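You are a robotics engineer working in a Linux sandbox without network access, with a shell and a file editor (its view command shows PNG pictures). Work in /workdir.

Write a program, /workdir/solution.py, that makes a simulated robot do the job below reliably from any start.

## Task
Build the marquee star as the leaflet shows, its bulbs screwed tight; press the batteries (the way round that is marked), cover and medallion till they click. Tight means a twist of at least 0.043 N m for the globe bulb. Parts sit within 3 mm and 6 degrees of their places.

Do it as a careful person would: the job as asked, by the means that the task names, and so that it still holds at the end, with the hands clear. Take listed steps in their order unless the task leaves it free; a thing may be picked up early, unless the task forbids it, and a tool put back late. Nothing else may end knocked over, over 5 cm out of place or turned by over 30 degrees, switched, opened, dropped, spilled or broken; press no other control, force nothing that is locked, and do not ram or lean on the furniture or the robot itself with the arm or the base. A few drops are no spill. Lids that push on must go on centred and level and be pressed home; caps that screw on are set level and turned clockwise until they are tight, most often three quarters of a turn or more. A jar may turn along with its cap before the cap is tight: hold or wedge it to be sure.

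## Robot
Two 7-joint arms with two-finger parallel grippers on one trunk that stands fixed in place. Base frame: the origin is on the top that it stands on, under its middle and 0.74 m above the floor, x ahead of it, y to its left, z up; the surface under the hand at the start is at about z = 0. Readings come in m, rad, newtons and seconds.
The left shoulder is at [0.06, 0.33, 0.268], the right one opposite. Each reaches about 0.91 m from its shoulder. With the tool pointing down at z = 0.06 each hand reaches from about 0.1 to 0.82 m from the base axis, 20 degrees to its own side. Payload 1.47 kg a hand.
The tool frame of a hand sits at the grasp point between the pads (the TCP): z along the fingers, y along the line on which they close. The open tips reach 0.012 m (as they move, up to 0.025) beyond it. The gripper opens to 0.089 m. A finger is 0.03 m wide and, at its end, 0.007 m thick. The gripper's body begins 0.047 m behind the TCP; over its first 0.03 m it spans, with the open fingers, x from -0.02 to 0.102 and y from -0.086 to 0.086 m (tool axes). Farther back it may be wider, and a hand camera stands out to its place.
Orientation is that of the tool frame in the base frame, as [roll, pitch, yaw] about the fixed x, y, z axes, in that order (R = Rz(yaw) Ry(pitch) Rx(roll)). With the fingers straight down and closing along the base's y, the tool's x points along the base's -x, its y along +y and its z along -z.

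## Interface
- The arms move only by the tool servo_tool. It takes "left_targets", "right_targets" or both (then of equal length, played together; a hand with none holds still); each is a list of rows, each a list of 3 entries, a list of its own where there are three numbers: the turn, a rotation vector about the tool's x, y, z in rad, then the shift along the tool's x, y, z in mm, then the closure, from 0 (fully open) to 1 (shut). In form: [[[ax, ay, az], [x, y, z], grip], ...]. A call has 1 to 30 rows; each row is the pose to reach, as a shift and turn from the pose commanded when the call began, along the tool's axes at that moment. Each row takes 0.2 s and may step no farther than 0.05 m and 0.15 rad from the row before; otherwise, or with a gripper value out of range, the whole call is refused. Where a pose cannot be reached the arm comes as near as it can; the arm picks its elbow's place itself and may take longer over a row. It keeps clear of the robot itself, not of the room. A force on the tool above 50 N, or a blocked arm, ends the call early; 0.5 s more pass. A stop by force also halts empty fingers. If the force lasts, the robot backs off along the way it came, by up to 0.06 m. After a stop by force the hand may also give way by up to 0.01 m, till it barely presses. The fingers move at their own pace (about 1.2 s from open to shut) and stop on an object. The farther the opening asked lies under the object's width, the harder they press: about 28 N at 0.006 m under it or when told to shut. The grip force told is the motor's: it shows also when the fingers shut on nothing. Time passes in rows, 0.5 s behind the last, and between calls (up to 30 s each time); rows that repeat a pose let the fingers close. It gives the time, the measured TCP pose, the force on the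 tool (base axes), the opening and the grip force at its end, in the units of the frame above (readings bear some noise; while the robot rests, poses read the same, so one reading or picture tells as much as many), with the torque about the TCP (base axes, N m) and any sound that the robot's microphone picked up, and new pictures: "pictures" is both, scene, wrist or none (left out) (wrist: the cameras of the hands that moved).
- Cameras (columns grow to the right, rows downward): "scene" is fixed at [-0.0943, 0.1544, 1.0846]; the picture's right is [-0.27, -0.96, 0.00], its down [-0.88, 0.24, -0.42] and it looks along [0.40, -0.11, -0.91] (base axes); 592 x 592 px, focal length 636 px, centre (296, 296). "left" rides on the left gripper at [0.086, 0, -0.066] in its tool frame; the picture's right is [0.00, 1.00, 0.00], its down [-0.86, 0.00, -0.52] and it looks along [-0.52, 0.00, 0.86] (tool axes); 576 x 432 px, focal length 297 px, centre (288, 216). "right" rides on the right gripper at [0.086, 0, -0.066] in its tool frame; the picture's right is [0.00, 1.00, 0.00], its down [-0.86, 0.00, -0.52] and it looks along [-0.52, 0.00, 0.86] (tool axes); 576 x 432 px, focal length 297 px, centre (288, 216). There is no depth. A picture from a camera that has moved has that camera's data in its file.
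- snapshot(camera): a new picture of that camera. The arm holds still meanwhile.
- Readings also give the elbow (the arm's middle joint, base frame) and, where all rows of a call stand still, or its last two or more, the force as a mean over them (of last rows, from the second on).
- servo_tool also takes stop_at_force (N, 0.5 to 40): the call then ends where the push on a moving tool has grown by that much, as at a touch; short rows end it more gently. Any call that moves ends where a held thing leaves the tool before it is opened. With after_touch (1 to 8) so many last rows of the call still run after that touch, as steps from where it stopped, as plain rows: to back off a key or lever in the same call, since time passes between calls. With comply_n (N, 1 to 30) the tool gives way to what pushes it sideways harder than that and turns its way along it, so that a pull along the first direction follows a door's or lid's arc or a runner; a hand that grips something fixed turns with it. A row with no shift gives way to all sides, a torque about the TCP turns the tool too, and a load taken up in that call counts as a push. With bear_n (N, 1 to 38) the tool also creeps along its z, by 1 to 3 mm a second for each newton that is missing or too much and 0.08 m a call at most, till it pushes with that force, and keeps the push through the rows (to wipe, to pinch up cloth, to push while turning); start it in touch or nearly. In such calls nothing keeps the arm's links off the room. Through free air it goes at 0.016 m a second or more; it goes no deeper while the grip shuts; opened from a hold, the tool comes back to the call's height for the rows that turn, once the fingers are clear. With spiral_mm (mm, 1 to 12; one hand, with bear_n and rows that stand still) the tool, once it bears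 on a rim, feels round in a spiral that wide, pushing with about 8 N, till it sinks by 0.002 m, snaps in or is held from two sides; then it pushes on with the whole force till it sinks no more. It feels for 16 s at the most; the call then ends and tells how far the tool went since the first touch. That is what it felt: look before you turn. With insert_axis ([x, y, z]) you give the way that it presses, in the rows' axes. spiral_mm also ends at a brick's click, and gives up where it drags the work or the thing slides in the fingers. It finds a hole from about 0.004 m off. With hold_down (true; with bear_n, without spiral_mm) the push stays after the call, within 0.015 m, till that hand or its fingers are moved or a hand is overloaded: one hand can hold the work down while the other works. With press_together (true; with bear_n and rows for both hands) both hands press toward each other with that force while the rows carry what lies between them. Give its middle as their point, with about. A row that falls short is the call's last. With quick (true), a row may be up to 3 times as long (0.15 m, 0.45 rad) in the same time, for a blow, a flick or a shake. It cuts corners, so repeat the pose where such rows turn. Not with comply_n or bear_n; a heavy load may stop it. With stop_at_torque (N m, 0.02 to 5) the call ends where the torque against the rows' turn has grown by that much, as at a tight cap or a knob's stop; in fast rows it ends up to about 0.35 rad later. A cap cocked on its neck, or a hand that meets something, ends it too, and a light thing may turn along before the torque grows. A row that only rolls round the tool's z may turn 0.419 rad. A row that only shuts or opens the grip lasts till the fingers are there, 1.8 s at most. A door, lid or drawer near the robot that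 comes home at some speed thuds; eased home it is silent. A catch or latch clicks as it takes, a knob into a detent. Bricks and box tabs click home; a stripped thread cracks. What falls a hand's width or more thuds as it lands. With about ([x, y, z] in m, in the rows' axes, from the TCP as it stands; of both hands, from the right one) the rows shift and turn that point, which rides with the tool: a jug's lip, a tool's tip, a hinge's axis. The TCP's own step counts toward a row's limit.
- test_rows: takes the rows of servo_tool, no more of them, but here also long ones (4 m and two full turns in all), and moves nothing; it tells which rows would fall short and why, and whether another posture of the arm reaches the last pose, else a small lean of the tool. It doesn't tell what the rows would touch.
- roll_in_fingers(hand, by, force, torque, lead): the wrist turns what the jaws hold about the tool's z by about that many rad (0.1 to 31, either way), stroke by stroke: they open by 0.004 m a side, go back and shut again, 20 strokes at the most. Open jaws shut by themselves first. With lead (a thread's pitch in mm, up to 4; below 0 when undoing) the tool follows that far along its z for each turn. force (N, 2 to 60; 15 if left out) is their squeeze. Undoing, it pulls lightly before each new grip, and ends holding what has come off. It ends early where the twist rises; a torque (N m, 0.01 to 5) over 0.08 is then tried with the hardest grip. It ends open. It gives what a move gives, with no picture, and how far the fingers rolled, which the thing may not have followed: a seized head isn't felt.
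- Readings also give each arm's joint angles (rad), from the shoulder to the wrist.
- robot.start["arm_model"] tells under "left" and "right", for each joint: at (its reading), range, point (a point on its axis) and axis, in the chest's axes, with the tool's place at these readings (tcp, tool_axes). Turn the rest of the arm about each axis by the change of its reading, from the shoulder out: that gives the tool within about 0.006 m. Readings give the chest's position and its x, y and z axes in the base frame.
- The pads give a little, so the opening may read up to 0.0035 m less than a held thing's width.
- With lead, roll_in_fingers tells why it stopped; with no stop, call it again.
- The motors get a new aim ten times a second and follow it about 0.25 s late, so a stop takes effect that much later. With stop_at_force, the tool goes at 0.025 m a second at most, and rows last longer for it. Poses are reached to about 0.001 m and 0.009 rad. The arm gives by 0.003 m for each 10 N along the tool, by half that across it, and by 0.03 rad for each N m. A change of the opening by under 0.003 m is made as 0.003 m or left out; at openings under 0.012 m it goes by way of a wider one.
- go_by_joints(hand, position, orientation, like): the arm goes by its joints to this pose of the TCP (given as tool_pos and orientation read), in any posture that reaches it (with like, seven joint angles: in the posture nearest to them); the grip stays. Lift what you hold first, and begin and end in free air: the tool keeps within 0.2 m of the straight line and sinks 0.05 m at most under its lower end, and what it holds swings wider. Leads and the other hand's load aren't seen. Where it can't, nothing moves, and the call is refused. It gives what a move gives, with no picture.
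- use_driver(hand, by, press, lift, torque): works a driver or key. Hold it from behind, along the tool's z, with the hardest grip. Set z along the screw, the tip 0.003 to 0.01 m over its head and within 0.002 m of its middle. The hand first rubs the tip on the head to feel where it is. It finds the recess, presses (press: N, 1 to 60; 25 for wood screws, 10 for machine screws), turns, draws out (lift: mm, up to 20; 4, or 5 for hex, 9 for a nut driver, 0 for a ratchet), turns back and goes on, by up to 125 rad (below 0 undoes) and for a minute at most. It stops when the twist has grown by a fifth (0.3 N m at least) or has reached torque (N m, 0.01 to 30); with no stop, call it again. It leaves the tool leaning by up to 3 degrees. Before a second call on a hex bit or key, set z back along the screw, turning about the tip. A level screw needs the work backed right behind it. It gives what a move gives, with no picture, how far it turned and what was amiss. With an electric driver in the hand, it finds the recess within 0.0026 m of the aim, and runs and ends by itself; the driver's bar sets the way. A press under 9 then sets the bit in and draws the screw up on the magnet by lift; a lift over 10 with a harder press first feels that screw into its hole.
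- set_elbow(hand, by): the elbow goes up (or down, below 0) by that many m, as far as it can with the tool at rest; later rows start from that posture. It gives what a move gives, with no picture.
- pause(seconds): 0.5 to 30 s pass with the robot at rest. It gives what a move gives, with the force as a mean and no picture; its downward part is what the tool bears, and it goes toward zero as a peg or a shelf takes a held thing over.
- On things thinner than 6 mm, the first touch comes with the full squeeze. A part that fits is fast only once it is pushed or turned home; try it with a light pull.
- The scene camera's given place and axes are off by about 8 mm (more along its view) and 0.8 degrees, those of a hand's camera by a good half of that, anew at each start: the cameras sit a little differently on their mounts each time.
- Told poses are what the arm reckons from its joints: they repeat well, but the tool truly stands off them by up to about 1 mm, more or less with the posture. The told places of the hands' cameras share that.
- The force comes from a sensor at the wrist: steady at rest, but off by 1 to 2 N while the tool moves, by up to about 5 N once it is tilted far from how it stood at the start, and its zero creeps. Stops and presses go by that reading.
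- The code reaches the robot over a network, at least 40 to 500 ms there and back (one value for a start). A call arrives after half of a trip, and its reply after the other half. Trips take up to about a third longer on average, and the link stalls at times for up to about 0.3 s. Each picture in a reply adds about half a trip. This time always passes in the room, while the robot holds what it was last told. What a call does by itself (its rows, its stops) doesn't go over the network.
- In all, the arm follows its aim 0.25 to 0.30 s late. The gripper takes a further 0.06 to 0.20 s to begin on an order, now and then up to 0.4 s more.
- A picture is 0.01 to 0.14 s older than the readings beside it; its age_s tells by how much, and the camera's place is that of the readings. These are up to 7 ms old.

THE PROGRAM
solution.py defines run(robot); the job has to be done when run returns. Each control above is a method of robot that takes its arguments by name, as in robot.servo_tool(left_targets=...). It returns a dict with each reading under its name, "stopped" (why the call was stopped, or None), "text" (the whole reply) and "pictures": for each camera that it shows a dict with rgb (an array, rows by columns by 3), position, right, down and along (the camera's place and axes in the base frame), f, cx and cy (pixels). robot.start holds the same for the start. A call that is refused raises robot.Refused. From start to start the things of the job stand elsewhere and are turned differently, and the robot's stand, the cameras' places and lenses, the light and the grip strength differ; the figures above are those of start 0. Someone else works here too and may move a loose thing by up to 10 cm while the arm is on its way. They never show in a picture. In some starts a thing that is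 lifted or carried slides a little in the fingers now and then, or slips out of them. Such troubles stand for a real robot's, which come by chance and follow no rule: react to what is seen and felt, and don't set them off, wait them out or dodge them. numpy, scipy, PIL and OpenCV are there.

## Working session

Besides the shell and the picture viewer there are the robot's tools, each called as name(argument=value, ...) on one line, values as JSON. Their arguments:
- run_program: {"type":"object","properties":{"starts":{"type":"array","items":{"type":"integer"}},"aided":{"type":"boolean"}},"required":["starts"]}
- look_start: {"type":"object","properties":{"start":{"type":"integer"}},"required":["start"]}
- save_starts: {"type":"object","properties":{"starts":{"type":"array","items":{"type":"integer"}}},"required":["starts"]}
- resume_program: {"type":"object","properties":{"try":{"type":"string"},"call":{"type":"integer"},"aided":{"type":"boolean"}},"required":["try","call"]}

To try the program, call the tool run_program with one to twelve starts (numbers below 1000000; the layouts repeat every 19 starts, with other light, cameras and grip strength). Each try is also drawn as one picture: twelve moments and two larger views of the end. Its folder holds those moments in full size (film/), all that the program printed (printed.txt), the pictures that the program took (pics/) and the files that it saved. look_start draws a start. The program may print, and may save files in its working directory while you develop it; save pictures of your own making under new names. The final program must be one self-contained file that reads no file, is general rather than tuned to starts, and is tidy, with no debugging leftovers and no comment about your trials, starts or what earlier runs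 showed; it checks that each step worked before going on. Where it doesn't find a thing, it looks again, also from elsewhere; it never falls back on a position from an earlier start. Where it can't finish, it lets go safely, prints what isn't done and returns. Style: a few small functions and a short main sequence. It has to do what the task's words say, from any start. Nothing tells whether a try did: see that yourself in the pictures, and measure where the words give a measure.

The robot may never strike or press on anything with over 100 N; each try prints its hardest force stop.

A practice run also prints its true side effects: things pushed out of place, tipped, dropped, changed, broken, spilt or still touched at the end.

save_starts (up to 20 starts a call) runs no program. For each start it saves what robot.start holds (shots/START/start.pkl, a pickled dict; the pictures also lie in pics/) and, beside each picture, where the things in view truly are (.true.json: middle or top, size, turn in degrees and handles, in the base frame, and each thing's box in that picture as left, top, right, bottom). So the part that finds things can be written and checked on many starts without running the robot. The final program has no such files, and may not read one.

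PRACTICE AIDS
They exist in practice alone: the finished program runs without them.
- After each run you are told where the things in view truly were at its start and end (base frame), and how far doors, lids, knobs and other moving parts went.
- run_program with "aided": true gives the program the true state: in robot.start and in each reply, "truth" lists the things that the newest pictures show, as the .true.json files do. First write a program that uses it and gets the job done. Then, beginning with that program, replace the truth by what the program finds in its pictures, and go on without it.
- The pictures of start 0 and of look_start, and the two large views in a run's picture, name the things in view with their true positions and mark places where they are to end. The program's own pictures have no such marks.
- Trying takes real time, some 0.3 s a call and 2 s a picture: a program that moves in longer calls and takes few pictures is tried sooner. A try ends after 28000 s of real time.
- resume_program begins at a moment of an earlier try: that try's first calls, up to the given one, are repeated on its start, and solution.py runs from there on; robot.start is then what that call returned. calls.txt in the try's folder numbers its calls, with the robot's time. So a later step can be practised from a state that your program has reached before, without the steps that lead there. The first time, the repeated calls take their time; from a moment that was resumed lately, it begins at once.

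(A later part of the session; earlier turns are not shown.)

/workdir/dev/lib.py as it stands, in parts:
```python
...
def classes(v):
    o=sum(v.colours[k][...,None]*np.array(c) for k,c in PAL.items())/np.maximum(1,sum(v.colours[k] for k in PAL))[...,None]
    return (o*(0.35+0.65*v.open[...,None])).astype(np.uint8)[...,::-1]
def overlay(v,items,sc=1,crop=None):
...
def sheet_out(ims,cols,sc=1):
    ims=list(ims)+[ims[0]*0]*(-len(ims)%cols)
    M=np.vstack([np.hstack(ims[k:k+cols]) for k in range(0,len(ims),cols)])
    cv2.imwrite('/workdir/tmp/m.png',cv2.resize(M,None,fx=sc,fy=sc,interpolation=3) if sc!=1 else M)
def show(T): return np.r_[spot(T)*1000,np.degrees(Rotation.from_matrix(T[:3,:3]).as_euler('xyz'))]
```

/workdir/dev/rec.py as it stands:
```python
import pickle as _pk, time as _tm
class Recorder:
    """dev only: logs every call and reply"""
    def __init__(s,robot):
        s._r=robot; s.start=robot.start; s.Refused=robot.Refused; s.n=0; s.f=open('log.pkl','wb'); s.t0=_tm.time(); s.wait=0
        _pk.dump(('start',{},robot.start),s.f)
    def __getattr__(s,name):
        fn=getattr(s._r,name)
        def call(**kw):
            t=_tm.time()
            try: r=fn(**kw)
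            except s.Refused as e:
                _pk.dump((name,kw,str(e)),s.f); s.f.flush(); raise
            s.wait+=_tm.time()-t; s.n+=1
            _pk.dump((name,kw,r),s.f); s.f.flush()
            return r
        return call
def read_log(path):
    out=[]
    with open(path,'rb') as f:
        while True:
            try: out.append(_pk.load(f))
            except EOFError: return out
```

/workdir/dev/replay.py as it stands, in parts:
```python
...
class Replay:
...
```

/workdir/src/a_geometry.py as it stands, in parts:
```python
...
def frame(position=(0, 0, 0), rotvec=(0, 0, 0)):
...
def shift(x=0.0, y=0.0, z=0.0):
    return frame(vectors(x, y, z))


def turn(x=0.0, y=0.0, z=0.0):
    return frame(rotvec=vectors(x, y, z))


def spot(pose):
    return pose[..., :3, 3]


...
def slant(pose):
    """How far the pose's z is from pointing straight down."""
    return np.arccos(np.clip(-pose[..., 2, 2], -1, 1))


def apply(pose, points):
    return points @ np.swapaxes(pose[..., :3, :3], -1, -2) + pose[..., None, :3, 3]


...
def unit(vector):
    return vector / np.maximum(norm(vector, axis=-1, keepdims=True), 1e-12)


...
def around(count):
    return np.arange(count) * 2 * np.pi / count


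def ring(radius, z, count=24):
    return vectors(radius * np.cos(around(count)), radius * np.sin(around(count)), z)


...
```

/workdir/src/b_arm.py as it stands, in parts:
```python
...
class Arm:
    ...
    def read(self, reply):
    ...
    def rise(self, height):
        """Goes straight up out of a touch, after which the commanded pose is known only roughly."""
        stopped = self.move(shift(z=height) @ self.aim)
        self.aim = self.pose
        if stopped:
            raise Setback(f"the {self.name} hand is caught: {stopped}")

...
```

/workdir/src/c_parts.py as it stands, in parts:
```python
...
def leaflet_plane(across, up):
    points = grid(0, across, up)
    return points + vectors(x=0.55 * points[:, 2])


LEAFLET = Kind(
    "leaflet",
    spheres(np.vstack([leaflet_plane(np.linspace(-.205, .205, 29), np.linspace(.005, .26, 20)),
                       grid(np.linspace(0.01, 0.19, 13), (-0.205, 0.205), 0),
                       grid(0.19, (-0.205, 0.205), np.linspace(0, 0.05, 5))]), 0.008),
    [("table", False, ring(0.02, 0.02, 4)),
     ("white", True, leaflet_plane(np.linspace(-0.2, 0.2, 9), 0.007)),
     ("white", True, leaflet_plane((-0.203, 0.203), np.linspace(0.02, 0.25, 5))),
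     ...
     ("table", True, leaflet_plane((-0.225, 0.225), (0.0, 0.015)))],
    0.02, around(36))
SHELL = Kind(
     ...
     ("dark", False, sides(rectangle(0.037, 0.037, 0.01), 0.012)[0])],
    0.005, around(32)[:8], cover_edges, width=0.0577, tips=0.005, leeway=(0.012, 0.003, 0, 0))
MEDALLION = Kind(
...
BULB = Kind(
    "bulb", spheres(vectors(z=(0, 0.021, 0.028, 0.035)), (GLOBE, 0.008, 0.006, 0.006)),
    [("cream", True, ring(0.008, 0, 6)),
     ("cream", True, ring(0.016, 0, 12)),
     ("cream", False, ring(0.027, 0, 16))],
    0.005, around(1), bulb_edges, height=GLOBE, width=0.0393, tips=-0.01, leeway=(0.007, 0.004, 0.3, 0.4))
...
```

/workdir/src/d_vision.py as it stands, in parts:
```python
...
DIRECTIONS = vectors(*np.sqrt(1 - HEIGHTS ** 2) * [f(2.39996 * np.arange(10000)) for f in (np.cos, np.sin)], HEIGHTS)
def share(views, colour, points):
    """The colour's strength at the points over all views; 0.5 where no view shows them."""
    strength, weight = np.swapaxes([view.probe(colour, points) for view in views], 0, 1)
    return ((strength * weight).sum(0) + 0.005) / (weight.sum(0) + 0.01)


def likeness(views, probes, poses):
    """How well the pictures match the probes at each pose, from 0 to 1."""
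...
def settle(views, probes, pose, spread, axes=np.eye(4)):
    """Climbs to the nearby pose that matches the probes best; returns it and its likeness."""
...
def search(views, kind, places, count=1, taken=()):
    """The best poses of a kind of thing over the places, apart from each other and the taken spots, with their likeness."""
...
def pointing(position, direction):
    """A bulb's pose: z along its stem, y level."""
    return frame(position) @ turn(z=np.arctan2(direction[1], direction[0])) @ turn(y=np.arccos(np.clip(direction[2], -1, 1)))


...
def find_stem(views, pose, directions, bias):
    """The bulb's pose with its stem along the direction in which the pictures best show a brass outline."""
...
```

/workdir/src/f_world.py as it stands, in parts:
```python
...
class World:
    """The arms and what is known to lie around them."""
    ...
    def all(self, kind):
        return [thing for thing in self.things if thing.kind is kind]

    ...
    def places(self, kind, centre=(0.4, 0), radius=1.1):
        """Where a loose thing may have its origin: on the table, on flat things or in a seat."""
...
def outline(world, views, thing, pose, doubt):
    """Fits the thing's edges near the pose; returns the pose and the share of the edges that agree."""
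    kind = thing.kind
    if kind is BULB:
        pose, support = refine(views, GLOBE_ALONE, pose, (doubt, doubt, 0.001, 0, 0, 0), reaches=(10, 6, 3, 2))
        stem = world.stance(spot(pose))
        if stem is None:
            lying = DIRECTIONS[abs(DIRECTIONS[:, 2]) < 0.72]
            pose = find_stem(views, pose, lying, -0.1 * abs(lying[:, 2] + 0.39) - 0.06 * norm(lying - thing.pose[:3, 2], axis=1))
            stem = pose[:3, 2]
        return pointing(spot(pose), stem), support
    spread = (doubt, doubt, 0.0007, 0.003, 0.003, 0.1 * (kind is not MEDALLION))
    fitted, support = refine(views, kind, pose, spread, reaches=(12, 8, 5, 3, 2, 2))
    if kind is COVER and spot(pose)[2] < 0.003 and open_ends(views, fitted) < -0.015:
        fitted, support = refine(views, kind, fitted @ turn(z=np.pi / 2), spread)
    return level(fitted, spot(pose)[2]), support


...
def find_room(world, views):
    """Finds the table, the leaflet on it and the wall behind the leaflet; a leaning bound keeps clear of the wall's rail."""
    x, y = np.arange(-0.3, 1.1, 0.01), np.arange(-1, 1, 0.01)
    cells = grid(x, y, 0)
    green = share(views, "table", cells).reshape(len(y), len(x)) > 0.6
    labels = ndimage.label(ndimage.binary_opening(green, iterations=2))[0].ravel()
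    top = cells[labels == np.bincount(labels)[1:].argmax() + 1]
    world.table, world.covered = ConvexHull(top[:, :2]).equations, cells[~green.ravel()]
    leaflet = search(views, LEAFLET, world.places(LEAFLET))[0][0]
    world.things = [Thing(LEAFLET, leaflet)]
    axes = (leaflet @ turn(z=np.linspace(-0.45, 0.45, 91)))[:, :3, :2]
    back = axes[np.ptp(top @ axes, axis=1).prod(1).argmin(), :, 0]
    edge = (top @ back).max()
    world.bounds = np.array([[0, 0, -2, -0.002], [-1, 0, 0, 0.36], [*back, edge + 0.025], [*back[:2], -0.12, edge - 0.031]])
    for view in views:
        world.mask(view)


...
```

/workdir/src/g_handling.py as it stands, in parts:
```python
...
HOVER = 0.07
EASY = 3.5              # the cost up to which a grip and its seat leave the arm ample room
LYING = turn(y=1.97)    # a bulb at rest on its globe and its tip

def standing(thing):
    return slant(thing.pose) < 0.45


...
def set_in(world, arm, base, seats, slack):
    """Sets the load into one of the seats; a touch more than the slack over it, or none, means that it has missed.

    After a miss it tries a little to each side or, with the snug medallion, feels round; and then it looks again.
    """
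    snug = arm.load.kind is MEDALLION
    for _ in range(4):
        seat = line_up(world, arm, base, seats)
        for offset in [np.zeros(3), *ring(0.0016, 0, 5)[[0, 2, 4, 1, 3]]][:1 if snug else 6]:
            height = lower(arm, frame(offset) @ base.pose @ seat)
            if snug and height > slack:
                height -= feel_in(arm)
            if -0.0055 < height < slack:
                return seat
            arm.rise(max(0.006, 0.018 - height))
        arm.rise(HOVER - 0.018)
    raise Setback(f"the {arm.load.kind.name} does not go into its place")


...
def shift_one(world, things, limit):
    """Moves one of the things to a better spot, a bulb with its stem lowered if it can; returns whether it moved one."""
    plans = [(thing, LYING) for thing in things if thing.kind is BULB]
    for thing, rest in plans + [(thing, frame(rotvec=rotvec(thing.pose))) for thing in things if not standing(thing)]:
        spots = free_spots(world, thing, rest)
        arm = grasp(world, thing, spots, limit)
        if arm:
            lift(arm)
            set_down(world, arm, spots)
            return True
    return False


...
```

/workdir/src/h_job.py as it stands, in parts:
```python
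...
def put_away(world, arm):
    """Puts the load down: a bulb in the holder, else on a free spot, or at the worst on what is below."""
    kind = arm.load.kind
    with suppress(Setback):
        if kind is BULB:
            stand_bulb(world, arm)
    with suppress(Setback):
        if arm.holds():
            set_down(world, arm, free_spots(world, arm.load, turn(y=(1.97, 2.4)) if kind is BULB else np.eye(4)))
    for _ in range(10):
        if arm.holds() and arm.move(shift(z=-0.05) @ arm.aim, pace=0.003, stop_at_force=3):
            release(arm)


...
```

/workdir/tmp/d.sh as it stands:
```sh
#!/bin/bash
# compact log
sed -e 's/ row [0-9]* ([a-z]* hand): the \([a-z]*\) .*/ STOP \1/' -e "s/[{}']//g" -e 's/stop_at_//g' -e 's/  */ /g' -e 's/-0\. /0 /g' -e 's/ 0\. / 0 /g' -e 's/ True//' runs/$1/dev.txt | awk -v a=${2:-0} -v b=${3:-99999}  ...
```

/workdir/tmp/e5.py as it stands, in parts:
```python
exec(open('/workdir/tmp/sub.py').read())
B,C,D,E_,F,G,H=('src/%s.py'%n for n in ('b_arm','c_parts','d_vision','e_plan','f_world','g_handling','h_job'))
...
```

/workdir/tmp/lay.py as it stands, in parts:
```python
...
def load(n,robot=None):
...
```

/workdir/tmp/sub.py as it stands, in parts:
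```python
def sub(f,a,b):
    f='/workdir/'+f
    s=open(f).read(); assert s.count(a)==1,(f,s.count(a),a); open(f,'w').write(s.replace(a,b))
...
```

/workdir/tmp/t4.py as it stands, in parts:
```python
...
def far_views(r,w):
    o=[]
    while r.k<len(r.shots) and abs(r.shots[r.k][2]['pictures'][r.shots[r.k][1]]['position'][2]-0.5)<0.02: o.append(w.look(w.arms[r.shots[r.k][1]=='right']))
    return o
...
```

View /workdir/tmp/m.png

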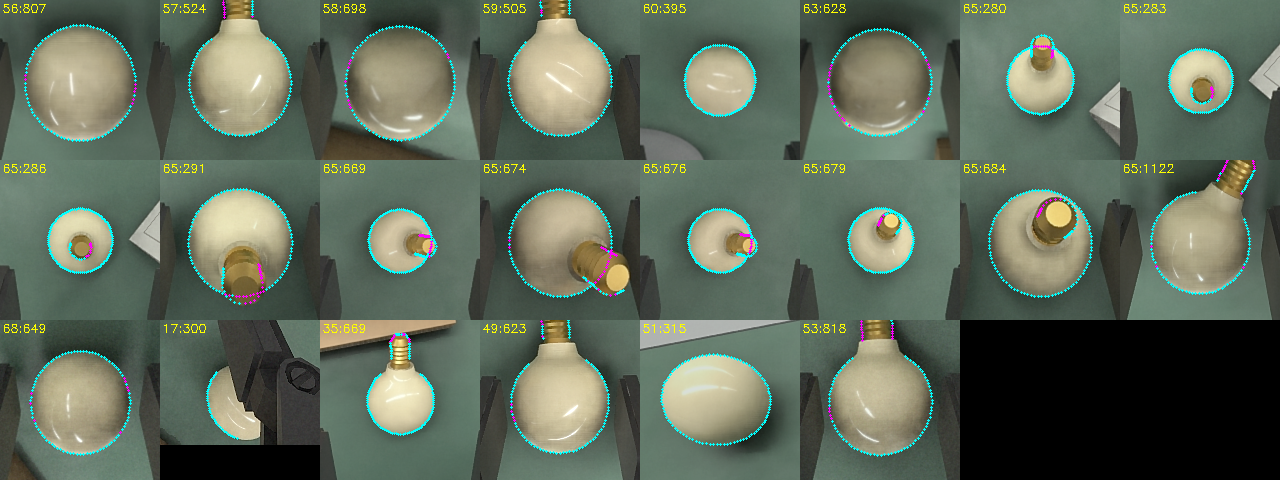

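```bash
cd /workdir && cat tmp/dry.py; cat tmp/sub.py; cat src/b_arm.py
```

```text
# kinematic dry run: planning only
exec(open('/workdir/tmp/lay.py').read())
import traceback
class Fake:
    class Refused(Exception): pass
    def __init__(s,start):
        s.start=start; s.state=dict(start); s.ch={n:Arm(s,n).chain for n in('left','right')}; s.n=0; s.width=None; s.turned=0; s.notes=[]
    def put(s,n,T,q,text=''):
        s.n+=1; s.state=dict(s.state); s.state[n+'_tool_pos']=list(spot(T)); s.state[n+'_orientation']=list(Rotation.from_matrix(T[:3,:3]).as_euler('xyz')); s.state[n+'_joint angles']=list(q); s.state['stopped']=None; s.state['text']=text
        return s.state
    def go_by_joints(s,hand,position,orientation,like): return s.put(hand,frame(position,Rotation.from_euler('xyz',orientation).as_rotvec()),like)
    def test_rows(s,**kw): return {'text':'ok'}
    def servo_tool(s,**kw):
        n='left' if 'left_targets' in kw else 'right'; rows=kw[n+'_targets']
        T0=frame(s.state[n+'_tool_pos'],Rotation.from_euler('xyz',s.state[n+'_orientation']).as_rotvec()); q=np.array([s.state[n+'_joint angles']]); text=''
        T=T0@frame(np.array(rows[-1][1])/1000,rows[-1][0])
        if kw.get('bear_n')==3: s.turned+=rows[-1][0][2]; T=shift(z=-0.00036*rows[-1][0][2])@T
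        q,ok=s.ch[n].solve(T[None],q)
        if not ok[0]: s.notes.append('IK?')
        st=s.put(n,T,q[0]); op=0.0887*(1-rows[-1][2]); st[n+'_gripper_width']=s.width if op<0.001 and s.width else op
        st[n+'_wrist_torque']=[0,0,0.2*(s.turned>19.6)]; st['heard']='snap' if kw.get('bear_n',0)>5 else ''
        return st
def wrap(name,before=None,after=None):
    f=globals()[name]
    def g(*a,**k):
        if before: before(*a,**k)
        r=f(*a,**k)
        if after: after(r,*a,**k)
        return r
    globals()[name]=g
World.look=lambda s,arm:None
def recognise(w,th,v): return True
open_ends=lambda *a:1
def lower(arm,pose):
    arm.move(pose@inv(arm.hold)); arm.load.pose=arm.pose@arm.hold; return 0.0
def note(x): W.robot.notes.append(x)
def _co(w,arm,th,g): w.robot.width=th.kind.width; w.robot.turned=0
wrap('close_on',_co,lambda r,w,arm,th,g:note('%s%s%.0f%s[%.1f+%.1f]'%(th.kind.name[:2].upper(),arm.name[0],np.degrees(slant(g)),'*'*(_op[0]<th.kind.width+.012),*_op[1:])))
_op=[0,0,0]
def _ch(r,w,th,seats,*a):
    if r:
        arm,g,op=r; _op[:]=op,rate(w,arm,g[None],op,[th],approach(g)[None])[0],seat_costs(w,arm,th,seats@inv(th.pose)@g).min()
wrap('choose',None,_ch)
def _rel(arm):
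    note('>%.0f'%np.degrees(slant(arm.pose))); th=arm.load
    if th.kind is BULB and not standing(th) and th.pose[2,2]<0: th.pose=pointing(spot(th.pose)*(1,1,0)+(0,0,.0185),unit(np.append(unit(th.pose[:2,2]),-0.23)))
wrap('release',_rel)
_dt=detours
def detours(*a):
    yield from _dt(*a)
wrap('shift_one',lambda *a:note('SHIFT%.1f'%a[-1])); wrap('turn_back',lambda *a:note('.'))
def _nt(r,w,arm,pose,working):
    if r: return
    c,q=postures(w,arm,working[None]); q2,ok=arm.chain.solve(pose[None],q)
    x=''
    if np.isfinite(c[0]) and ok[0]:
        best=[0]
        x='%s->%s ends %s best %.1f'%(arm.joints,q2[0],way_clearance(w,arm,np.array([arm.joints,q2[0]]))*1000,best[0]*1000)
    note('NT(%s %s %s)'%(arm.name[0],(spot(pose)*1000).round(),x) if VERB else 'NT%.1f+%.1f'%tuple(_op[1:]))
VERB='-v' in sys.argv
if VERB: sys.argv.remove('-v')
wrap('travel',None,_nt)
wrap('mount',None,lambda r,*a:note('|'))
def survey(w,st): pass
def jiggle(w,rng):
    for th in w.things[2:]:
        if th.kind in (HOLDER,REST,BATTERY) or standing(th) or rng.random()<0.4: continue
        for _ in range(50):
            a=rng.uniform(0,6.28); P=shift(*rng.uniform(.03,.1)*np.array([np.cos(a),np.sin(a)]))@th.pose
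            if th.kind is BULB: P=pointing(spot(P),apply(turn(z=rng.uniform(0,6.28)),P[None,:3,2])[0])
            S=Thing(th.kind,P).solid(); O=np.vstack([POST,*(a.pedestal for a in w.arms),*(o.solid() for o in w.things if o is not th)]); O=O[O[:,2]<0.11]
            if (cdist(S[:,:2],O[:,:2])-S[:,3:]-O[:,3]).min()>0.007 and (S[:,:2]@w.table[:,:2].T+w.table[:,2]).max()<-0.02: th.pose=P; break
for arg in sys.argv[1:]:
    n,_,seed=arg.partition(':'); t=time.process_time(); W=w=load(int(n),Fake)
    if seed: jiggle(w,np.random.default_rng(int(seed)))
    try:
        for arm in w.arms: arm.move(shift(z=max(0,0.36-spot(arm.pose)[2]))@arm.pose)
        for kind in still_to_do(w): STEPS[kind](w)
        res='OK'
    except Setback as e: res='FAIL %s %s'%(e,[(t.kind.name,show(t.pose).round().tolist()) for t in w.all(kind)]); pickle.dump(([(t.kind.name,t.pose) for t in w.things],w.shell.parts and [(k.name,p) for k,p in w.shell.parts]),open('/workdir/tmp/fail_%s.pkl'%arg.replace(':','_'),'wb'))
    except Exception: res='CRASH '+traceback.format_exc()
    import re
    print(arg,res,'%.0fs'%(time.process_time()-t),w.robot.n,re.sub(r'(\. )+',lambda m:'.%d '%(len(m[0])//2),' '.join(w.robot.notes)+' '),flush=True)
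def sub(f,a,b):
    f='/workdir/'+f
    s=open(f).read(); assert s.count(a)==1,(f,s.count(a),a); open(f,'w').write(s.replace(a,b))
def between_(f,a,b,new):
    f='/workdir/'+f
    s=open(f).read(); i=s.index(a); j=s.index(b,i) if b else len(s); open(f,'w').write(s[:i]+new+s[j:])
# ---------------------------------------------------------------- the robot

FULL_OPENING = 0.0887
DOWN = turn(y=np.pi)
CAMERA = frame((0.086, 0, -0.066), (0, -0.541, 0))
PARKED = np.array([0.45, 0.0, 0, 0.8, 0, 1.2, 0])
IN_FRONT = np.array([0.3, -0.2, 0, 2.0, 0, 1.35, 0])
LINK_RADII = np.array([.06, .06, .06, .06, .065, .065, .065, .07, .065, .06, .06, .06, .052, .055, .05, .06, .06])
UPPER_ARM = 6     # so many of these belong to the shoulder and the upper arm
POST = np.vstack([spheres(np.vstack([ring(0.035, 0.02, 12), ring(0.02, 0.065, 8)]) - (0.01, 0, 0), 0.025),
                  spheres(sheet(0.097, 0.02, 0.098, 0.01) - (0.028, 0, 0), 0.009),
                  spheres(np.linspace((-0.015, 0, 0.12), (-0.17, 0, 0.85), 26), 0.035)])


def fingertip(opening):
    """How far the fingertips reach beyond the TCP; the fingers swing on a parallelogram."""
    return np.sqrt(0.055 ** 2 - (opening / 2 - 0.0089) ** 2) - 0.0297


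def hand_boxes(opening):
    """The hand as boxes (lowest corner, highest corner) on its +y side; it is symmetric."""
    tip, pad = fingertip(opening), opening / 2
    return np.array([[(-.016, pad, tip - .02), (.016, pad + .008, tip)],
                     [(-.016, pad, tip - .036), (.016, pad + .014, tip - .02)],
                     [(-.018, pad, tip - .049), (.018, pad + .025, tip - .036)],
                     [(-.02, pad, tip - .1), (.02, pad + .04, tip - .049)],
                     [(-.03, -.055, -.077), (.04, .055, -.047)],
                     [(-.045, -.06, -.15), (.045, .06, -.077)],
                     [(0, -.025, -.105), (.105, .025, -.047)]])


def corners(boxes):
    both = np.concatenate([boxes, boxes * (1, -1, 1)])
    return np.array([grid(*box.T) for box in both])


class Chain:
    """Kinematics of one arm."""

    def __init__(self, model, chest):
        self.zero = np.array(model["at"])
        self.limits = np.array(model["range"])
        self.points = apply(chest, np.array(model["point"]))
        self.axes = unit(np.array(model["axis"])) @ chest[:3, :3].T
        self.crosses = np.cross(np.eye(3), self.axes[:, None])
        self.tool = chest @ frame(model["tcp"], Rotation.from_matrix(np.array(model["tool_axes"]).T).as_rotvec())
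        self.shoulder, self.roll_sense = self.points[0], np.sign(self.axes[6] @ self.tool[:3, 2])

    def forward(self, joints):
        """Tool poses, and a point on and the axis of each joint."""
        angles, poses = (joints - self.zero)[..., None, None], np.tile(np.eye(4), (len(joints), 7, 1, 1))
        bends = np.sin(angles) * self.crosses + (1 - np.cos(angles)) * (self.crosses @ self.crosses)
        poses[..., :3, :3] += bends
        poses[..., :3, 3:] = -bends @ self.points[..., None]
        for index in range(1, 7):
            poses[:, index] = poses[:, index - 1] @ poses[:, index]
        points, axes = ((poses[..., :3, :3] @ rays[..., None])[..., 0] for rays in (self.points, self.axes))
        return poses[:, 6] @ self.tool, points + spot(poses), axes

    def solve(self, poses, seeds):
        """Joint angles near the seeds, and whether they reach the poses."""
        joints, low, high = seeds.copy(), self.limits[:, 0] + 0.06, self.limits[:, 1] - 0.06
        low[3], high[3] = 0.55, 3.07
        for damping in np.geomspace(3e-3, 1e-5, 22):
            tool, points, axes = self.forward(joints)
            error = np.c_[spot(poses) - spot(tool), 0.3 * (poses[:, :3, 2] - tool[:, :3, 2])]
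            if abs(error).max(initial=0) < 1e-5:
                break
            jacobian = np.concatenate([np.cross(axes, spot(tool)[:, None] - points),
                                       0.3 * np.cross(axes, tool[:, None, :3, 2])], -1)
            square = jacobian.transpose(0, 2, 1) @ jacobian + damping * np.eye(6)
            step = (jacobian @ np.linalg.solve(square, error[..., None]))[..., 0]
            joints = np.clip(joints + step / np.maximum(1, abs(step).max(1, keepdims=True) / 0.5), low, high)
        roll = heading(inv(tool) @ poses) * self.roll_sense
        joints[:, 6] = (joints[:, 6] + roll + np.pi) % (2 * np.pi) - np.pi
        return joints, (norm(error, axis=1) < 1e-3) & (abs(joints[:, 6]) < high[6])

    def seeds(self, poses, swivel, flip):
        """First guesses, with the elbow swung aside and the wrist flipped by those angles."""
        wrist = spot(poses @ shift(z=-0.25)) - self.shoulder
        joints = np.tile([swivel, -0.3, -swivel, 2.1, flip, 0.9 * np.cos(flip), 0], (len(poses), 1))
        joints[:, 0] += self.axes[0, 2] * np.arctan2(wrist[:, 1], wrist[:, 0])
        return joints

    def strain(self, joints):
        """A cost for postures that are near a joint's end, straight at the elbow or the wrist, or low at the elbow."""
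        room = np.minimum(joints - self.limits[:, 0], self.limits[:, 1] - joints)
        room[:, 3] = np.minimum(room[:, 3], joints[:, 3] - 0.55)
        room[:, 5] = np.minimum(room[:, 5], np.maximum(0.12, 0.12 + 0.6 * joints[:, 5]))
        drop = 0.3 - (self.forward(joints)[1][:, 3, 2] - self.shoulder[2])
        return (np.maximum(0, 1 - room / 0.4) ** 2).sum(1) + 0.1 * joints[:, 2] ** 2 + 0.06 * joints[:, 4] ** 2 + drop

    def links(self, joints):
        """Centres of the spheres (LINK_RADII) that hold the shoulder's bulge, the links and the elbow's sides."""
        tool, points, axes = self.forward(joints)
        knots = np.stack([points[:, 0], points[:, 3], points[:, 5], spot(tool @ shift(z=-0.25)), points[:, 6]], 1)
        place = np.array([0, .25, .5, .75, 1, 1.2, 1.4, 1.6, 1.8, 2, 3, 4, 3.6])
        line = np.maximum(0, 1 - abs(place[:, None] - np.arange(5))) @ knots
        bulge = line[:, :2] + 0.055 * self.axes[0, 2] * axes[:, 1:2]
        return np.concatenate([bulge, line, points[:, 3:4] + np.array([[-0.075], [0.075]]) * axes[:, 3:4]], 1)


class Arm:
    """One arm: its commands and its latest readings."""

    def __init__(self, robot, name):
        self.robot, self.name = robot, name
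        chest = frame(robot.start["chest position"],
                      Rotation.from_matrix(np.array(robot.start["chest axes"]).T).as_rotvec())
        self.chain = Chain(robot.start["arm_model"][name], chest)
        column = np.linspace(self.chain.shoulder * (1, 1, 0), self.chain.shoulder, 9)
        self.pedestal = np.vstack([spheres(column, 0.055), spheres(ring(0.06, 0, 16) + column[0], 0.012)])
        self.mount, self.doubt = np.eye(4), 0.008
        self.load, self.gripped, self.hold = None, None, None
        self.barred, self.clicked = [], False
        self.read(robot.start)
        self.aim, self.opening = self.pose, self.width

    def read(self, reply):
        self.reply = reply
        self.pose = frame(reply[self.name + "_tool_pos"],
                          Rotation.from_euler("xyz", reply[self.name + "_orientation"]).as_rotvec())
        self.joints = np.array(reply[self.name + "_joint angles"])
        self.width = reply[self.name + "_gripper_width"]
        self.force, self.twist = np.array(reply[self.name + "_wrist_force"]), reply[self.name + "_wrist_torque"][2]
        self.clicked |= "snap" in str(reply.get("heard"))

    def body(self, joints):
        hand = apply(self.chain.forward(joints[None])[0][0], vectors(z=(-0.13, -0.08, -0.03)))
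        return np.vstack([self.pedestal, spheres(self.chain.links(joints[None])[0], LINK_RADII), spheres(hand, 0.1)])

    def rows(self, poses):
        closure = float(np.clip(1 - self.opening / FULL_OPENING, 0, 1))
        return {self.name + "_targets": [[list(rotvec(step)), list(spot(step) * 1000), closure]
                                         for step in inv(self.aim) @ poses]}

    def can_follow(self, poses):
        return "fall short" not in self.robot.test_rows(**self.rows(poses))["text"]

    def is_at(self, poses):
        return apart(self.aim, poses, 0.06) < 0.012

    def shuns(self, poses):
        """Whether the poses are like one that the arm could not get to."""
        return np.any([apart(barred, poses, 0.1) < 0.03 for barred in self.barred], 0)

    def play(self, poses, **options):
        """Plays one row for each pose; returns why the rows were stopped, if they were."""
        self.read(self.robot.servo_tool(**self.rows(poses), **options))
        way = np.vstack([between(start, goal, 10) for start, goal in zip([self.aim, *poses], poses)])
        if "bear_n" in options:
            way = way @ shift(z=spot(inv(way[-1]) @ self.pose)[2])
        self.aim = way[apart(self.pose, way, 0.1).argmin()] if self.reply["stopped"] else way[-1]
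        if apart(self.aim, self.pose, 0.15) > 0.005:
            self.aim = self.pose
        return self.reply["stopped"]

    def move(self, goal, pace=0.025, **options):
        step = inv(self.aim) @ goal
        count = max(norm(spot(step)) / pace, norm(rotvec(step)) / 0.12)
        return self.play(between(self.aim, goal, int(np.clip(np.ceil(count), 1, 30))), **options)

    def reach(self, goal, **options):
        for _ in range(2):
            if self.move(goal, **options):
                break
            if apart(goal, self.pose) < 0.004:
                return
            self.aim = self.pose
        raise Setback(f"the {self.name} hand did not get there: {self.reply['stopped']}")

    def rise(self, height):
        """Goes straight up out of a touch, after which the commanded pose is known only roughly."""
        stopped = self.move(shift(z=height) @ self.aim)
        self.aim = self.pose
        if stopped:
            raise Setback(f"the {self.name} hand is caught: {stopped}")

    def set_opening(self, opening):
        if opening != self.opening:
            self.opening = opening
            self.play(self.aim[None])

    def swing(self, joints):
        """Goes to the posture by the joints; returns whether the robot found a way."""
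        goal = self.chain.forward(joints[None])[0][0]
        try:
            self.read(self.robot.go_by_joints(hand=self.name, position=list(spot(goal)), like=list(joints),
                                              orientation=list(Rotation.from_matrix(goal[:3, :3]).as_euler("xyz"))))
        except self.robot.Refused:
            return False
        self.aim = self.pose if self.reply["stopped"] else goal
        if self.reply["stopped"]:
            raise Setback(f"the {self.name} arm was stopped: {self.reply['stopped']}")
        return True

    def trace(self, joints):
        """Takes the tool in rows along the way to the posture; returns whether that could be done."""
        way = self.chain.forward(np.linspace(self.joints, joints, 181)[1:])[0]
        if not self.can_follow(way[5::6]):
            return False
        if any(self.play(rows, stop_at_force=8) for rows in np.split(way, 6)):
            raise Setback(f"the {self.name} arm was stopped: {self.reply['stopped']}")
        return True

    def holds(self):
        """Whether the thing that was picked up is still between the fingers."""
        return self.load is not None and self.width > 0.004

    def check_load(self):
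        if not self.holds():
            raise Setback(f"the {self.load.kind.name} has left the fingers")
```

```bash
cd /workdir && export OMP_NUM_THREADS=1 OPENBLAS_NUM_THREADS=1 && cat tmp/t4.py | head -30; cat > tmp/lf0.py <<'E'
exec(open('/workdir/dev/lib.py').read())
import os
T={56:(.631,.088,-87),57:(.632,.203,-83),58:(.555,-.021,-87),59:(.588,.318,-88),60:(.581,-.303,-176),61:(.589,.048,-94),62:(.582,.245,-87),63:(.636,.267,-92),64:(.63,.23,-85),65:(.641,.181,-85),68:(.591,.252,-93),72:(.576,.305,-83)}
out={}
for d in sorted(glob.glob('runs/0[12]*/cal.pkl')):
    run=d.split('/')[1]; leaf=pickle.load(open(d,'rb'))[4]
    if run[:3]=='021': t=T[int(run.split('start')[1])]
    else:
        L=read_log('runs/'+run+'/log.pkl'); t=[t for n,k,r in L[:60] if not isinstance(r,str) for t in r.get('truth',[]) if t['name']=='leaflet']
        if not t: continue
        t=(*t[0]['centre'][:2],t[0]['yaw'])
    true=frame((t[0],t[1],0))@turn(z=np.radians(t[2]+90)); e=inv(true)@leaf
    out[run]=true; print(run,show(e)[[0,1,5]])
pickle.dump(out,open('tmp/leaf.pkl','wb'))
E
python tmp/lf0.py
```

```text
exec(open('/workdir/dev/lib.py').read()); exec(open('/workdir/dev/replay.py').read())
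travel=vantage=lambda *a,**k:None
_fe=fit_edges; last=[0]
def fit_edges(*a,**k):
    r=_fe(*a,**k); last[0]=r[1]; return r
def far_views(r,w):
    o=[]
    while r.k<len(r.shots) and abs(r.shots[r.k][2]['pictures'][r.shots[r.k][1]]['position'][2]-0.5)<0.02: o.append(w.look(w.arms[r.shots[r.k][1]=='right']))
    return o
def prep(run):
    r=Replay(run); w=World(r); r.world=w
    views=far_views(r,w)
    find_room(w,views); find_shell(w,views); s=run[-7:]+' wall %.0f'%(w.bounds[1,3]*1000)+' leaf '+fmt(err(r.truth,LEAFLET,w.things[0].pose))
    for a in reversed(w.arms):
        try: calibrate(w,a); s+=' cal %.2f '%last[0]+fmt(err(r.truth,SHELL,w.shell.pose))
        except Setback as e: s+=' CALFAIL %.2f'%last[0]
    return r,w,views,s
if __name__=='__main__':
  for run in sys.argv[1:]:
    r,w,views,s=prep(run); t=time.time()
    ok=find_parts(w,views); print(s,ok,'%.0fs'%(time.time()-t))
    print('    ',' '.join(th.kind.name[-7:][:4]+' '+fmt(err(r.truth,th.kind,th.pose)) for th in w.things[2:]))
014_start10 [-91.2   2.5   0.3]
014_start2 [-95.3   2.1   0.4]
014_start8 [-97.3   4.6  -1.6]
015_start12 [-96.    1.8   0.1]
016_start16 [-97.2   8.3  -0.5]
016_start17 [-94.4  -1.9   0.4]
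016_start18 [-95.7   0.5   0.8]
016_start19 [-94.3  -0.9   0.5]
016_start20 [-93.    2.5  -1.3]
016_start21 [-88.7   3.5   0.1]
016_start23 [-90.9  -1.6  -0.1]
016_start30 [-91.6   4.2  -0.3]
016_start31 [-85.9   4.2   0.1]
016_start32 [-91.5  -0.2   0.5]
016_start33 [-94.3  -3.    0.3]
016_start34 [-95.6  -3.9   1.1]
019_start35 [-94.7   1.7   0.5]
019_start36 [-89.8   7.5  -2.7]
019_start37 [-91.5   6.2   0.4]
019_start38 [-91.1   1.2   0. ]
019_start39 [-94.1   2.3  -0.2]
019_start41 [-94.8   3.6  -0.1]
019_start42 [-90.2  -0.5   0.8]
019_start43 [-96.4  -3.7   2.9]
019_start49 [-91.4   1.   -0.3]
019_start50 [-98.2   1.    0.2]
019_start51 [-95.7  -0.1  -0.1]
019_start53 [-94.7   2.2   0.9]
021_start56 [-93.1   3.9  -0. ]
021_start57 [-95.2  -3.7   0.8]
021_start58 [-94.9   4.6  -0.4]
021_start59 [-97.4  -0.4   0.1]
021_start60 [-97.5  -5.5   1.3]
021_start61 [-90.1   3.   -1. ]
021_start62 [-88.4  -1.   -0.4]
021_start63 [-98.9  -0.2   0.4]
021_start64 [-100.5    1.6    1.5]
021_start65 [-73.   71.8 -15.9]
021_start68 [-94.7  -5.5   1.7]
021_start72 [-95.3  -4.4   0.1]
```

```bash
cd /workdir && export OMP_NUM_THREADS=1 OPENBLAS_NUM_THREADS=1 && cat > tmp/lf1.py <<'E'
exec(open('/workdir/tmp/t4.py').read().split("if __name__")[0])
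run='021_start65'; true=pickle.load(open('tmp/leaf.pkl','rb'))[run]@shift(x=-0.094)
r=Replay('runs/'+run); w=World(r); r.world=w; views=far_views(r,w); opens=[v.open.copy() for v in views]
find_room(w,views)
for v,o in zip(views,opens): v.open=o
found=search(views,LEAFLET,w.places(LEAFLET)); print([(show(p)[[0,1,5]],round(s,2)) for p,s in found], show(true),likeness(views,LEAFLET.probes,true),settle(views,LEAFLET.probes,true,(.01,.01,0,0,0,.05))[1])
for p in (found[0][0],true): print([round(float(share(views,c,apply(p,pts)).mean()),2) for c,pr,pts in LEAFLET.probes])
ims=[]
for v in views[:8]:
    im=np.hstack([overlay(v,[(LEAFLET,found[0][0])]),classes(v)]); ims.append(im)
sheet_out([ims[k] for k in (0,1,2,4,5,6)],2,0.55)
E
python tmp/lf1.py
```

```text
[(array([562. , 246.2, -10.9]), np.float64(0.8)), (array([572.6, 275.7, -16.3]), np.float64(0.79)), (array([560.4, 220.1,  -7.6]), np.float64(0.78))] [547.4 172.8   0.    0.    0.    5. ] 0.9187428891980235 0.939983370673536
[0.01, 0.57, 0.82, 0.01, 0.53, 0.99]
[0.26, 0.94, 0.89, 0.05, 0.99, 0.99]
```

View /workdir/tmp/m.png

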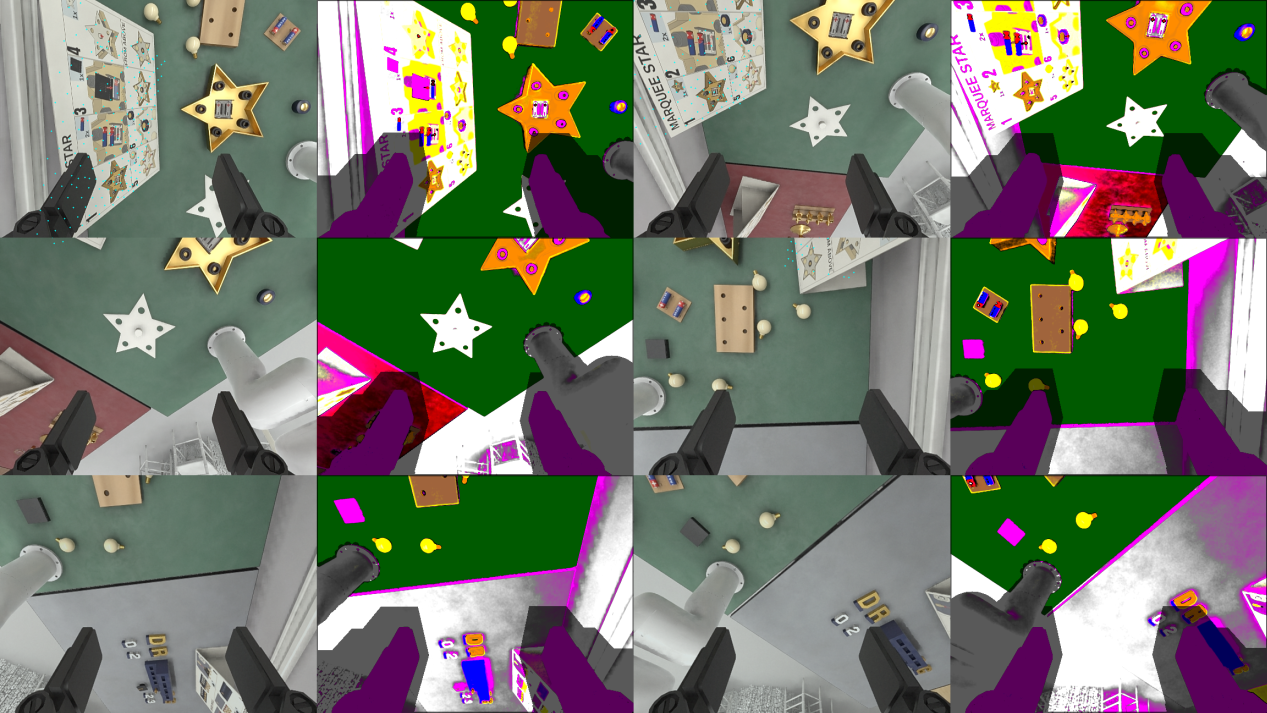

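```bash
cd /workdir && export OMP_NUM_THREADS=1 OPENBLAS_NUM_THREADS=1 && cp -r src src_bak21 && python - <<'E'
exec(open('/workdir/tmp/sub.py').read())
sub('src/c_parts.py','''[("table", False, ring(0.02, 0.02, 4)),
     ("white", True, leaflet_plane(np.linspace(-0.2, 0.2, 9), 0.007)),''','''[("table", False, leaflet_plane((-0.02, 0.02), (0.02, 0.05))),
     ("white", True, leaflet_plane(np.linspace(-0.2, 0.2, 9), 0.007)),''')
sub('src/c_parts.py','0.02, around(36))','0.014, around(72))')
sub('src/c_parts.py','0.005, around(32)[:8], cover_edges, width','0.005, around(32)[:8], cover_edges, turn(z=around(4)), width')
sub('src/f_world.py','search(views, LEAFLET, world.places(LEAFLET))[0][0]','search(views, LEAFLET, world.places(LEAFLET), 4)[0][0]')
sub('src/f_world.py','''            lying = DIRECTIONS[abs(DIRECTIONS[:, 2]) < 0.72]
            pose = find_stem(views, pose, lying, -0.1 * abs(lying[:, 2] + 0.39) - 0.06 * norm(lying - thing.pose[:3, 2], axis=1))
''','''            lying = DIRECTIONS[DIRECTIONS[:, 2] > -0.72]
            unlikely = 0.1 * abs(lying[:, 2] + 0.39).clip(0, 0.8) + 0.06 * norm(lying - thing.pose[:3, 2], axis=1)
            pose = find_stem(views, pose, lying, -unlikely)
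''')
sub('src/g_handling.py','''LYING = turn(y=1.97)    # a bulb at rest on its globe and its tip''','''LYING = 1.97            # the angle from straight up of the stem of a bulb that rests on its globe and its tip''')
sub('src/g_handling.py','''    plans = [(thing, LYING) for thing in things if thing.kind is BULB]
''','''    plans = [(thing, turn(y=min(LYING, np.pi - slant(thing.pose) + 1.1))) for thing in things if thing.kind is BULB]
''')
sub('src/h_job.py','turn(y=(1.97, 2.4))','turn(y=(LYING, 2.4))')
sub('src/g_handling.py','''            arm.rise(max(0.006, 0.018 - height))
        arm.rise(HOVER - 0.018)''','''            arm.rise(max(0.006, 0.018 - height))
            if height < 0:
                break
        arm.rise(HOVER - 0.018)''')
E
grep -n "def slant" -A3 src/a_geometry.py; grep -n LYING -r src tmp/dry.py dev/*.py
cat > tmp/lf2.py <<'E'
exec(open('/workdir/tmp/t4.py').read().split("if __name__")[0])
LF=pickle.load(open('tmp/leaf.pkl','rb'))
for run in list(LF)[int(sys.argv[1])::2]:
    true=LF[run]@shift(x=-0.094); r=Replay('runs/'+run); w=World(r); r.world=w; views=far_views(r,w); t=time.process_time()
    find_room(w,views); print(run[-7:],show(inv(true)@w.things[0].pose)[[0,1,5]],'%.0fs'%(time.process_time()-t),end='; ')
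E
(python tmp/lf2.py 0 > tmp/a.txt & python tmp/lf2.py 1 > tmp/b.txt; wait); cat tmp/a.txt tmp/b.txt
```

```text
57:def slant(pose):
58-    """How far the pose's z is from pointing straight down."""
59-    return np.arccos(np.clip(-pose[..., 2, 2], -1, 1))
60-
src/g_handling.py:5:LYING = 1.97            # the angle from straight up of the stem of a bulb that rests on its globe and its tip
src/g_handling.py:212:    plans = [(thing, turn(y=min(LYING, np.pi - slant(thing.pose) + 1.1))) for thing in things if thing.kind is BULB]
src/h_job.py:157:            set_down(world, arm, free_spots(world, arm.load, turn(y=(LYING, 2.4)) if kind is BULB else np.eye(4)))
start10 [3.5 1.4 1.1] 7s; _start8 [-3.9  4.5 -1.3] 6s; start16 [-3.5  8.  -0.6] 6s; start18 [-5.7 -1.2  1.6] 6s; start20 [-1.7  1.1 -0.3] 6s; start23 [-1.1 -3.5 -0.4] 6s; start31 [ 6.8  7.5 -0.5] 6s; start33 [-1.1 -2.8  0.4] 5s; start35 [-0.5  3.3  0.3] 4s; start37 [-1.8 -3.3  1.4] 5s; start39 [ 0.7  3.  -0.5] 7s; start42 [ 0.3 -0.1  0. ] 6s; start49 [ 0.1 -3.   0.4] 6s; start51 [-2.7 -1.2 -0.5] 6s; start56 [-4.5 -1.2  0.7] 7s; start58 [-3.  -3.   0.6] 8s; start60 [-0.7  8.7 -0.6] 7s; start62 [ 0.8  0.6 -0.7] 8s; start64 [-5.5  2.2  1.5] 7s; start68 [-2.4 -5.5  1.6] 8s; _start2 [-3.8  3.5 -0.3] 7s; start12 [-2.9  0.3  0.4] 8s; start17 [-0.7 -2.2  0.4] 6s; start19 [-1.   2.7 -0.3] 5s; start21 [ 1.5  4.5 -1. ] 5s; start30 [ 1.8  6.8 -1.2] 6s; start32 [0.9 0.3 0. ] 6s; start34 [-2.1  9.9 -1.4] 4s; start36 [ 0.9 -4.  -0.4] 4s; start38 [ 2.7  6.1 -0.8] 5s; start41 [-1.3 -1.9  1.8] 6s; start43 [-5.4  0.6  1.5] 6s; start50 [-3.8 -0.2  0.6] 6s; start53 [-4.2  1.2 -0.1] 6s; start57 [-3.4 -2.5 -0.6] 6s; start59 [-4.4 -0.7 -0.2] 7s; start61 [ 3.9  2.  -0.7] 7s; start63 [-4.2  0.2  0.5] 6s; start65 [-0.2  0.2 -0.3] 7s; start72 [-2.8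 -1.2 -0.6] 8s; 
```

```bash
cd /workdir && export OMP_NUM_THREADS=1 OPENBLAS_NUM_THREADS=1 && python - <<'E'
exec(open('/workdir/tmp/sub.py').read())
sub('tmp/dry.py','''    try:
        for arm in w.arms: arm.move''','''    if __import__('os').environ.get('UP'):
        rng=np.random.default_rng(int(n))
        for th in w.all(BULB)[:3]:
            if not standing(th): th.pose=pointing(spot(th.pose),unit(np.append(rng.normal(size=2)*0.3,1)))
    try:
        for arm in w.arms: arm.move''')
E
(UP=1 timeout 570 python tmp/dry.py 0 2 4 8 11 > tmp/a.txt & UP=1 timeout 570 python tmp/dry.py 1 3 7 15 18 > tmp/b.txt; wait); cat tmp/a.txt tmp/b.txt | sed -e 's/\[[0-9.+]*\]//g' | cut -c1-520
```

```text
0 OK 259s 604 BAr0 >0 | BAl0 >0 | COl0 >0 | FAl0 >0 | BUr37 >36 BUr0 .6 | BUr46 >23 BUr0 .6 | SHIFT3.5 BUl37 >26 SHIFT5.6 BUl14 >49 NT3.8+2.7 BUl66* NT4.5+1.6 >44 BUr0 .6 | SHIFT3.5 BUl29 >18 BUl63 IK? >31 BUr0 .6 | SHIFT3.5 BUl0 >0 SHIFT5.6 BUl14 >49 SHIFTinf BUl14 >25 BUl63 IK? NT2.5+1.7 NT2.5+1.7 NT2.5+1.7 >31 BUr0 .6 | MEr0 >0 | 
2 OK 194s 622 BAr0 >0 | BAr0 >0 | COr0 >0 | FAl0 >0 | BUl37 >33 BUr0 .6 | SHIFT3.5 BUl37 >26 BUl29* >50 BUr0 .6 | SHIFT3.5 BUl0 >1 BUr46 >31 BUr0 .6 | SHIFT3.5 BUl14 >14 SHIFT5.6 BUl37 >26 SHIFTinf BUl14 >26 BUl29 >50 BUr0 .6 | SHIFT3.5 BUl14 >14 SHIFT5.6 BUl37 >26 BUl29 >50 BUr0 .6 | MEl0 >0 | 
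1 OK 109s 562 BAl14 >14 | BAl14 >14 | COr29 >29 | FAr0 >0 | BUr0 .6 | BUr37 >31 BUr0 .6 | BUr29 >46 BUr0 .7 | SHIFT3.5 BUr37 >26 SHIFT5.6 BUr14 >21 BUr29 >48 BUr0 .7 | SHIFT3.5 BUr37 >26 SHIFT5.6 BUr14 >14 BUr29 >48 BUr0 .7 | MEr0 >0 | 
3 OK 144s 592 BAl0 >0 | BAl0 >0 | COr14 >14 | FAr29 >29 | SHIFT3.5 BUr37 >26 BUr37 >40 BUl0 .6 | SHIFT3.5 BUr29 >34 BUr55* >47 BUr0 .6 | SHIFT3.5 BUr14 >24 BUr37 >40 BUl0 .6 | SHIFT3.5 BUl37 >26 SHIFT5.6 BUr0 >41 BUr46 >31 BUl0 .6 | SHIFT3.5 BUr29 >22 BUr46 >31 BUl0 .6 | MEl14 >14 | 
7 OK 199s 588 BAl0 >0 | BAl0 >0 | COl40 >40 | FAl0 >0 | SHIFT3.5 BUr37 >26 BUr37 >32 BUr0 .6 | SHIFT3.5 BUl0 >45 IK? IK? BUr63 IK? IK? NT2.4+0.3 NT2.4+0.3 >14 BUr0 .6 | SHIFT3.5 BUr46 >17 BUr54 >47 BUr0 .6 | SHIFT3.5 BUl29 >34 NT2.4+1.0 BUr64* NT2.9+1.2 NT2.9+1.2 >36 BUr0 .6 | SHIFT3.5 BUr14 >14 BUr46 >31 BUr0 .6 | MEr0 >0 | 
```

```bash
cd /workdir && for s in 56 57 58 59 60 61 62 63 64 65 68 72; do echo -n "$s: "; bash tmp/d.sh 021_start$s | grep -B1 "MOUNTED" | grep -v "^--" | paste - - | awk '{k=$NF; if(k=="bulb"){for(i=1;i<=NF;i++) if($i=="Tz") t=$(i+1); for(i=1;i<=NF;i++) if($i=="z") z=$(i+1); printf "b(%s,z%s) ",t,z} else if(k!="face") printf "%s:%s ",substr(k,1,3),$5}'; echo; done; cat tmp/sc.py | head -20
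```

```text
56: bat:10 bat:10 cov:10 b(0.34,z78.5) b(0.3,z80.2) b(0.15,z79.9) b(0.32,z78.1) b(0.32,z80.1) med:22 
57: bat:10 bat:10 cov:16 b(0.25,z79.6) b(0.28,z79.6) b(0.27,z79.2) b(0.25,z78.5) b(0.33,z80.1) med:22 
58: bat:10 bat:10 cov:16 b(0.24,z79.6) b(0.22,z77.9) b(0.29,z79.5) b(0.41,z79.4) b(0.3,z77.4) med:10 
59: bat:10 bat:10 cov:16 b(0.27,z78.0) b(0.25,z78.2) b(0.29,z78.8) b(0.28,z77.5) b(0.32,z79.7) med:16 
60: bat:10 bat:10 cov:16 b(0.26,z78.0) b(0.26,z78.5) b(0.31,z79.4) b(0.33,z77.8) b(0.2,z77.0) med:16 
61: bat:10 bat:10 cov:16 b(0.24,z79.1) b(0.33,z79.4) b(0.26,z79.7) b(0.36,z79.5) b(0.36,z78.4) med:22 
62: bat:10 bat:10 cov:16 b(0.29,z79.2) b(0.19,z79.1) b(0.29,z78.5) b(0.32,z79.3) b(0.26,z79.5) med:22 
63: bat:10 bat:10 cov:16 b(0.21,z79.2) b(0.22,z78.7) b(0.32,z80.2) b(0.37,z80.0) b(0.34,z79.4) med:22 
64: bat:10 bat:10 cov:10 b(0.28,z79.1) b(0.26,z79.9) b(0.29,z78.8) b(0.3,z79.4) b(0.3,z78.8) med:22 
65: bat:10 bat:10 cov:10 b(0.32,z78.0) b(0.38,z78.1) b(0.33,z76.0) b(0.39,z78.6) b(0.24,z77.8) med:22 
68: bat:10 bat:10 cov:10 b(0.29,z80.0) b(0.23,z79.4) b(0.28,z79.1) b(0.16,z79.7) b(0.15,z79.1) med:22 
72: bat:10 bat:10 cov:3 b(0.31,z79.1) b(0.29,z79.5) b(0.36,z79.7) b(0.35,z78.4) b(0.34,z79.6) med:22 
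# screw history: run first last
import sys,numpy as np
from scipy.spatial.transform import Rotation as Ro
exec(open('/workdir/dev/rec.py').read())
L=read_log('/workdir/runs/%s/log.pkl'%sys.argv[1]); n=0; a,b=int(sys.argv[2]),int(sys.argv[3]); st=L[0][2]; tot=0; out=[]
for name,kw,r in L[1:]:
    if isinstance(r,str): continue
    n+=1
    if 'left_tool_pos' not in r: continue
    if a<=n<=b and name=='servo_tool':
        h='left' if 'left_targets' in kw else 'right'
        if kw.get('bear_n')==3:
            d=(Ro.from_euler('xyz',st[h+'_orientation']).inv()*Ro.from_euler('xyz',r[h+'_orientation'])).as_rotvec()[2]; tot+=d
            out.append('%d:%.1f z%.1f T%.2f%s'%(n,tot,r[h+'_tool_pos'][2]*1000,r[h+'_wrist_torque'][2],'S' if r['stopped'] else ''))
            if '-f' in sys.argv: out[-1]+=' F%s,%s,%s'%tuple(r[h+'_wrist_force'])
        elif kw[h+'_targets'][-1][2]==1 and st[h+'_gripper_width']>0.045: out.append('[w%.1f T%.2f]'%(r[h+'_gripper_width']*1000,r[h+'_wrist_torque'][2]))
    st=r
print(' '.join(out))
```

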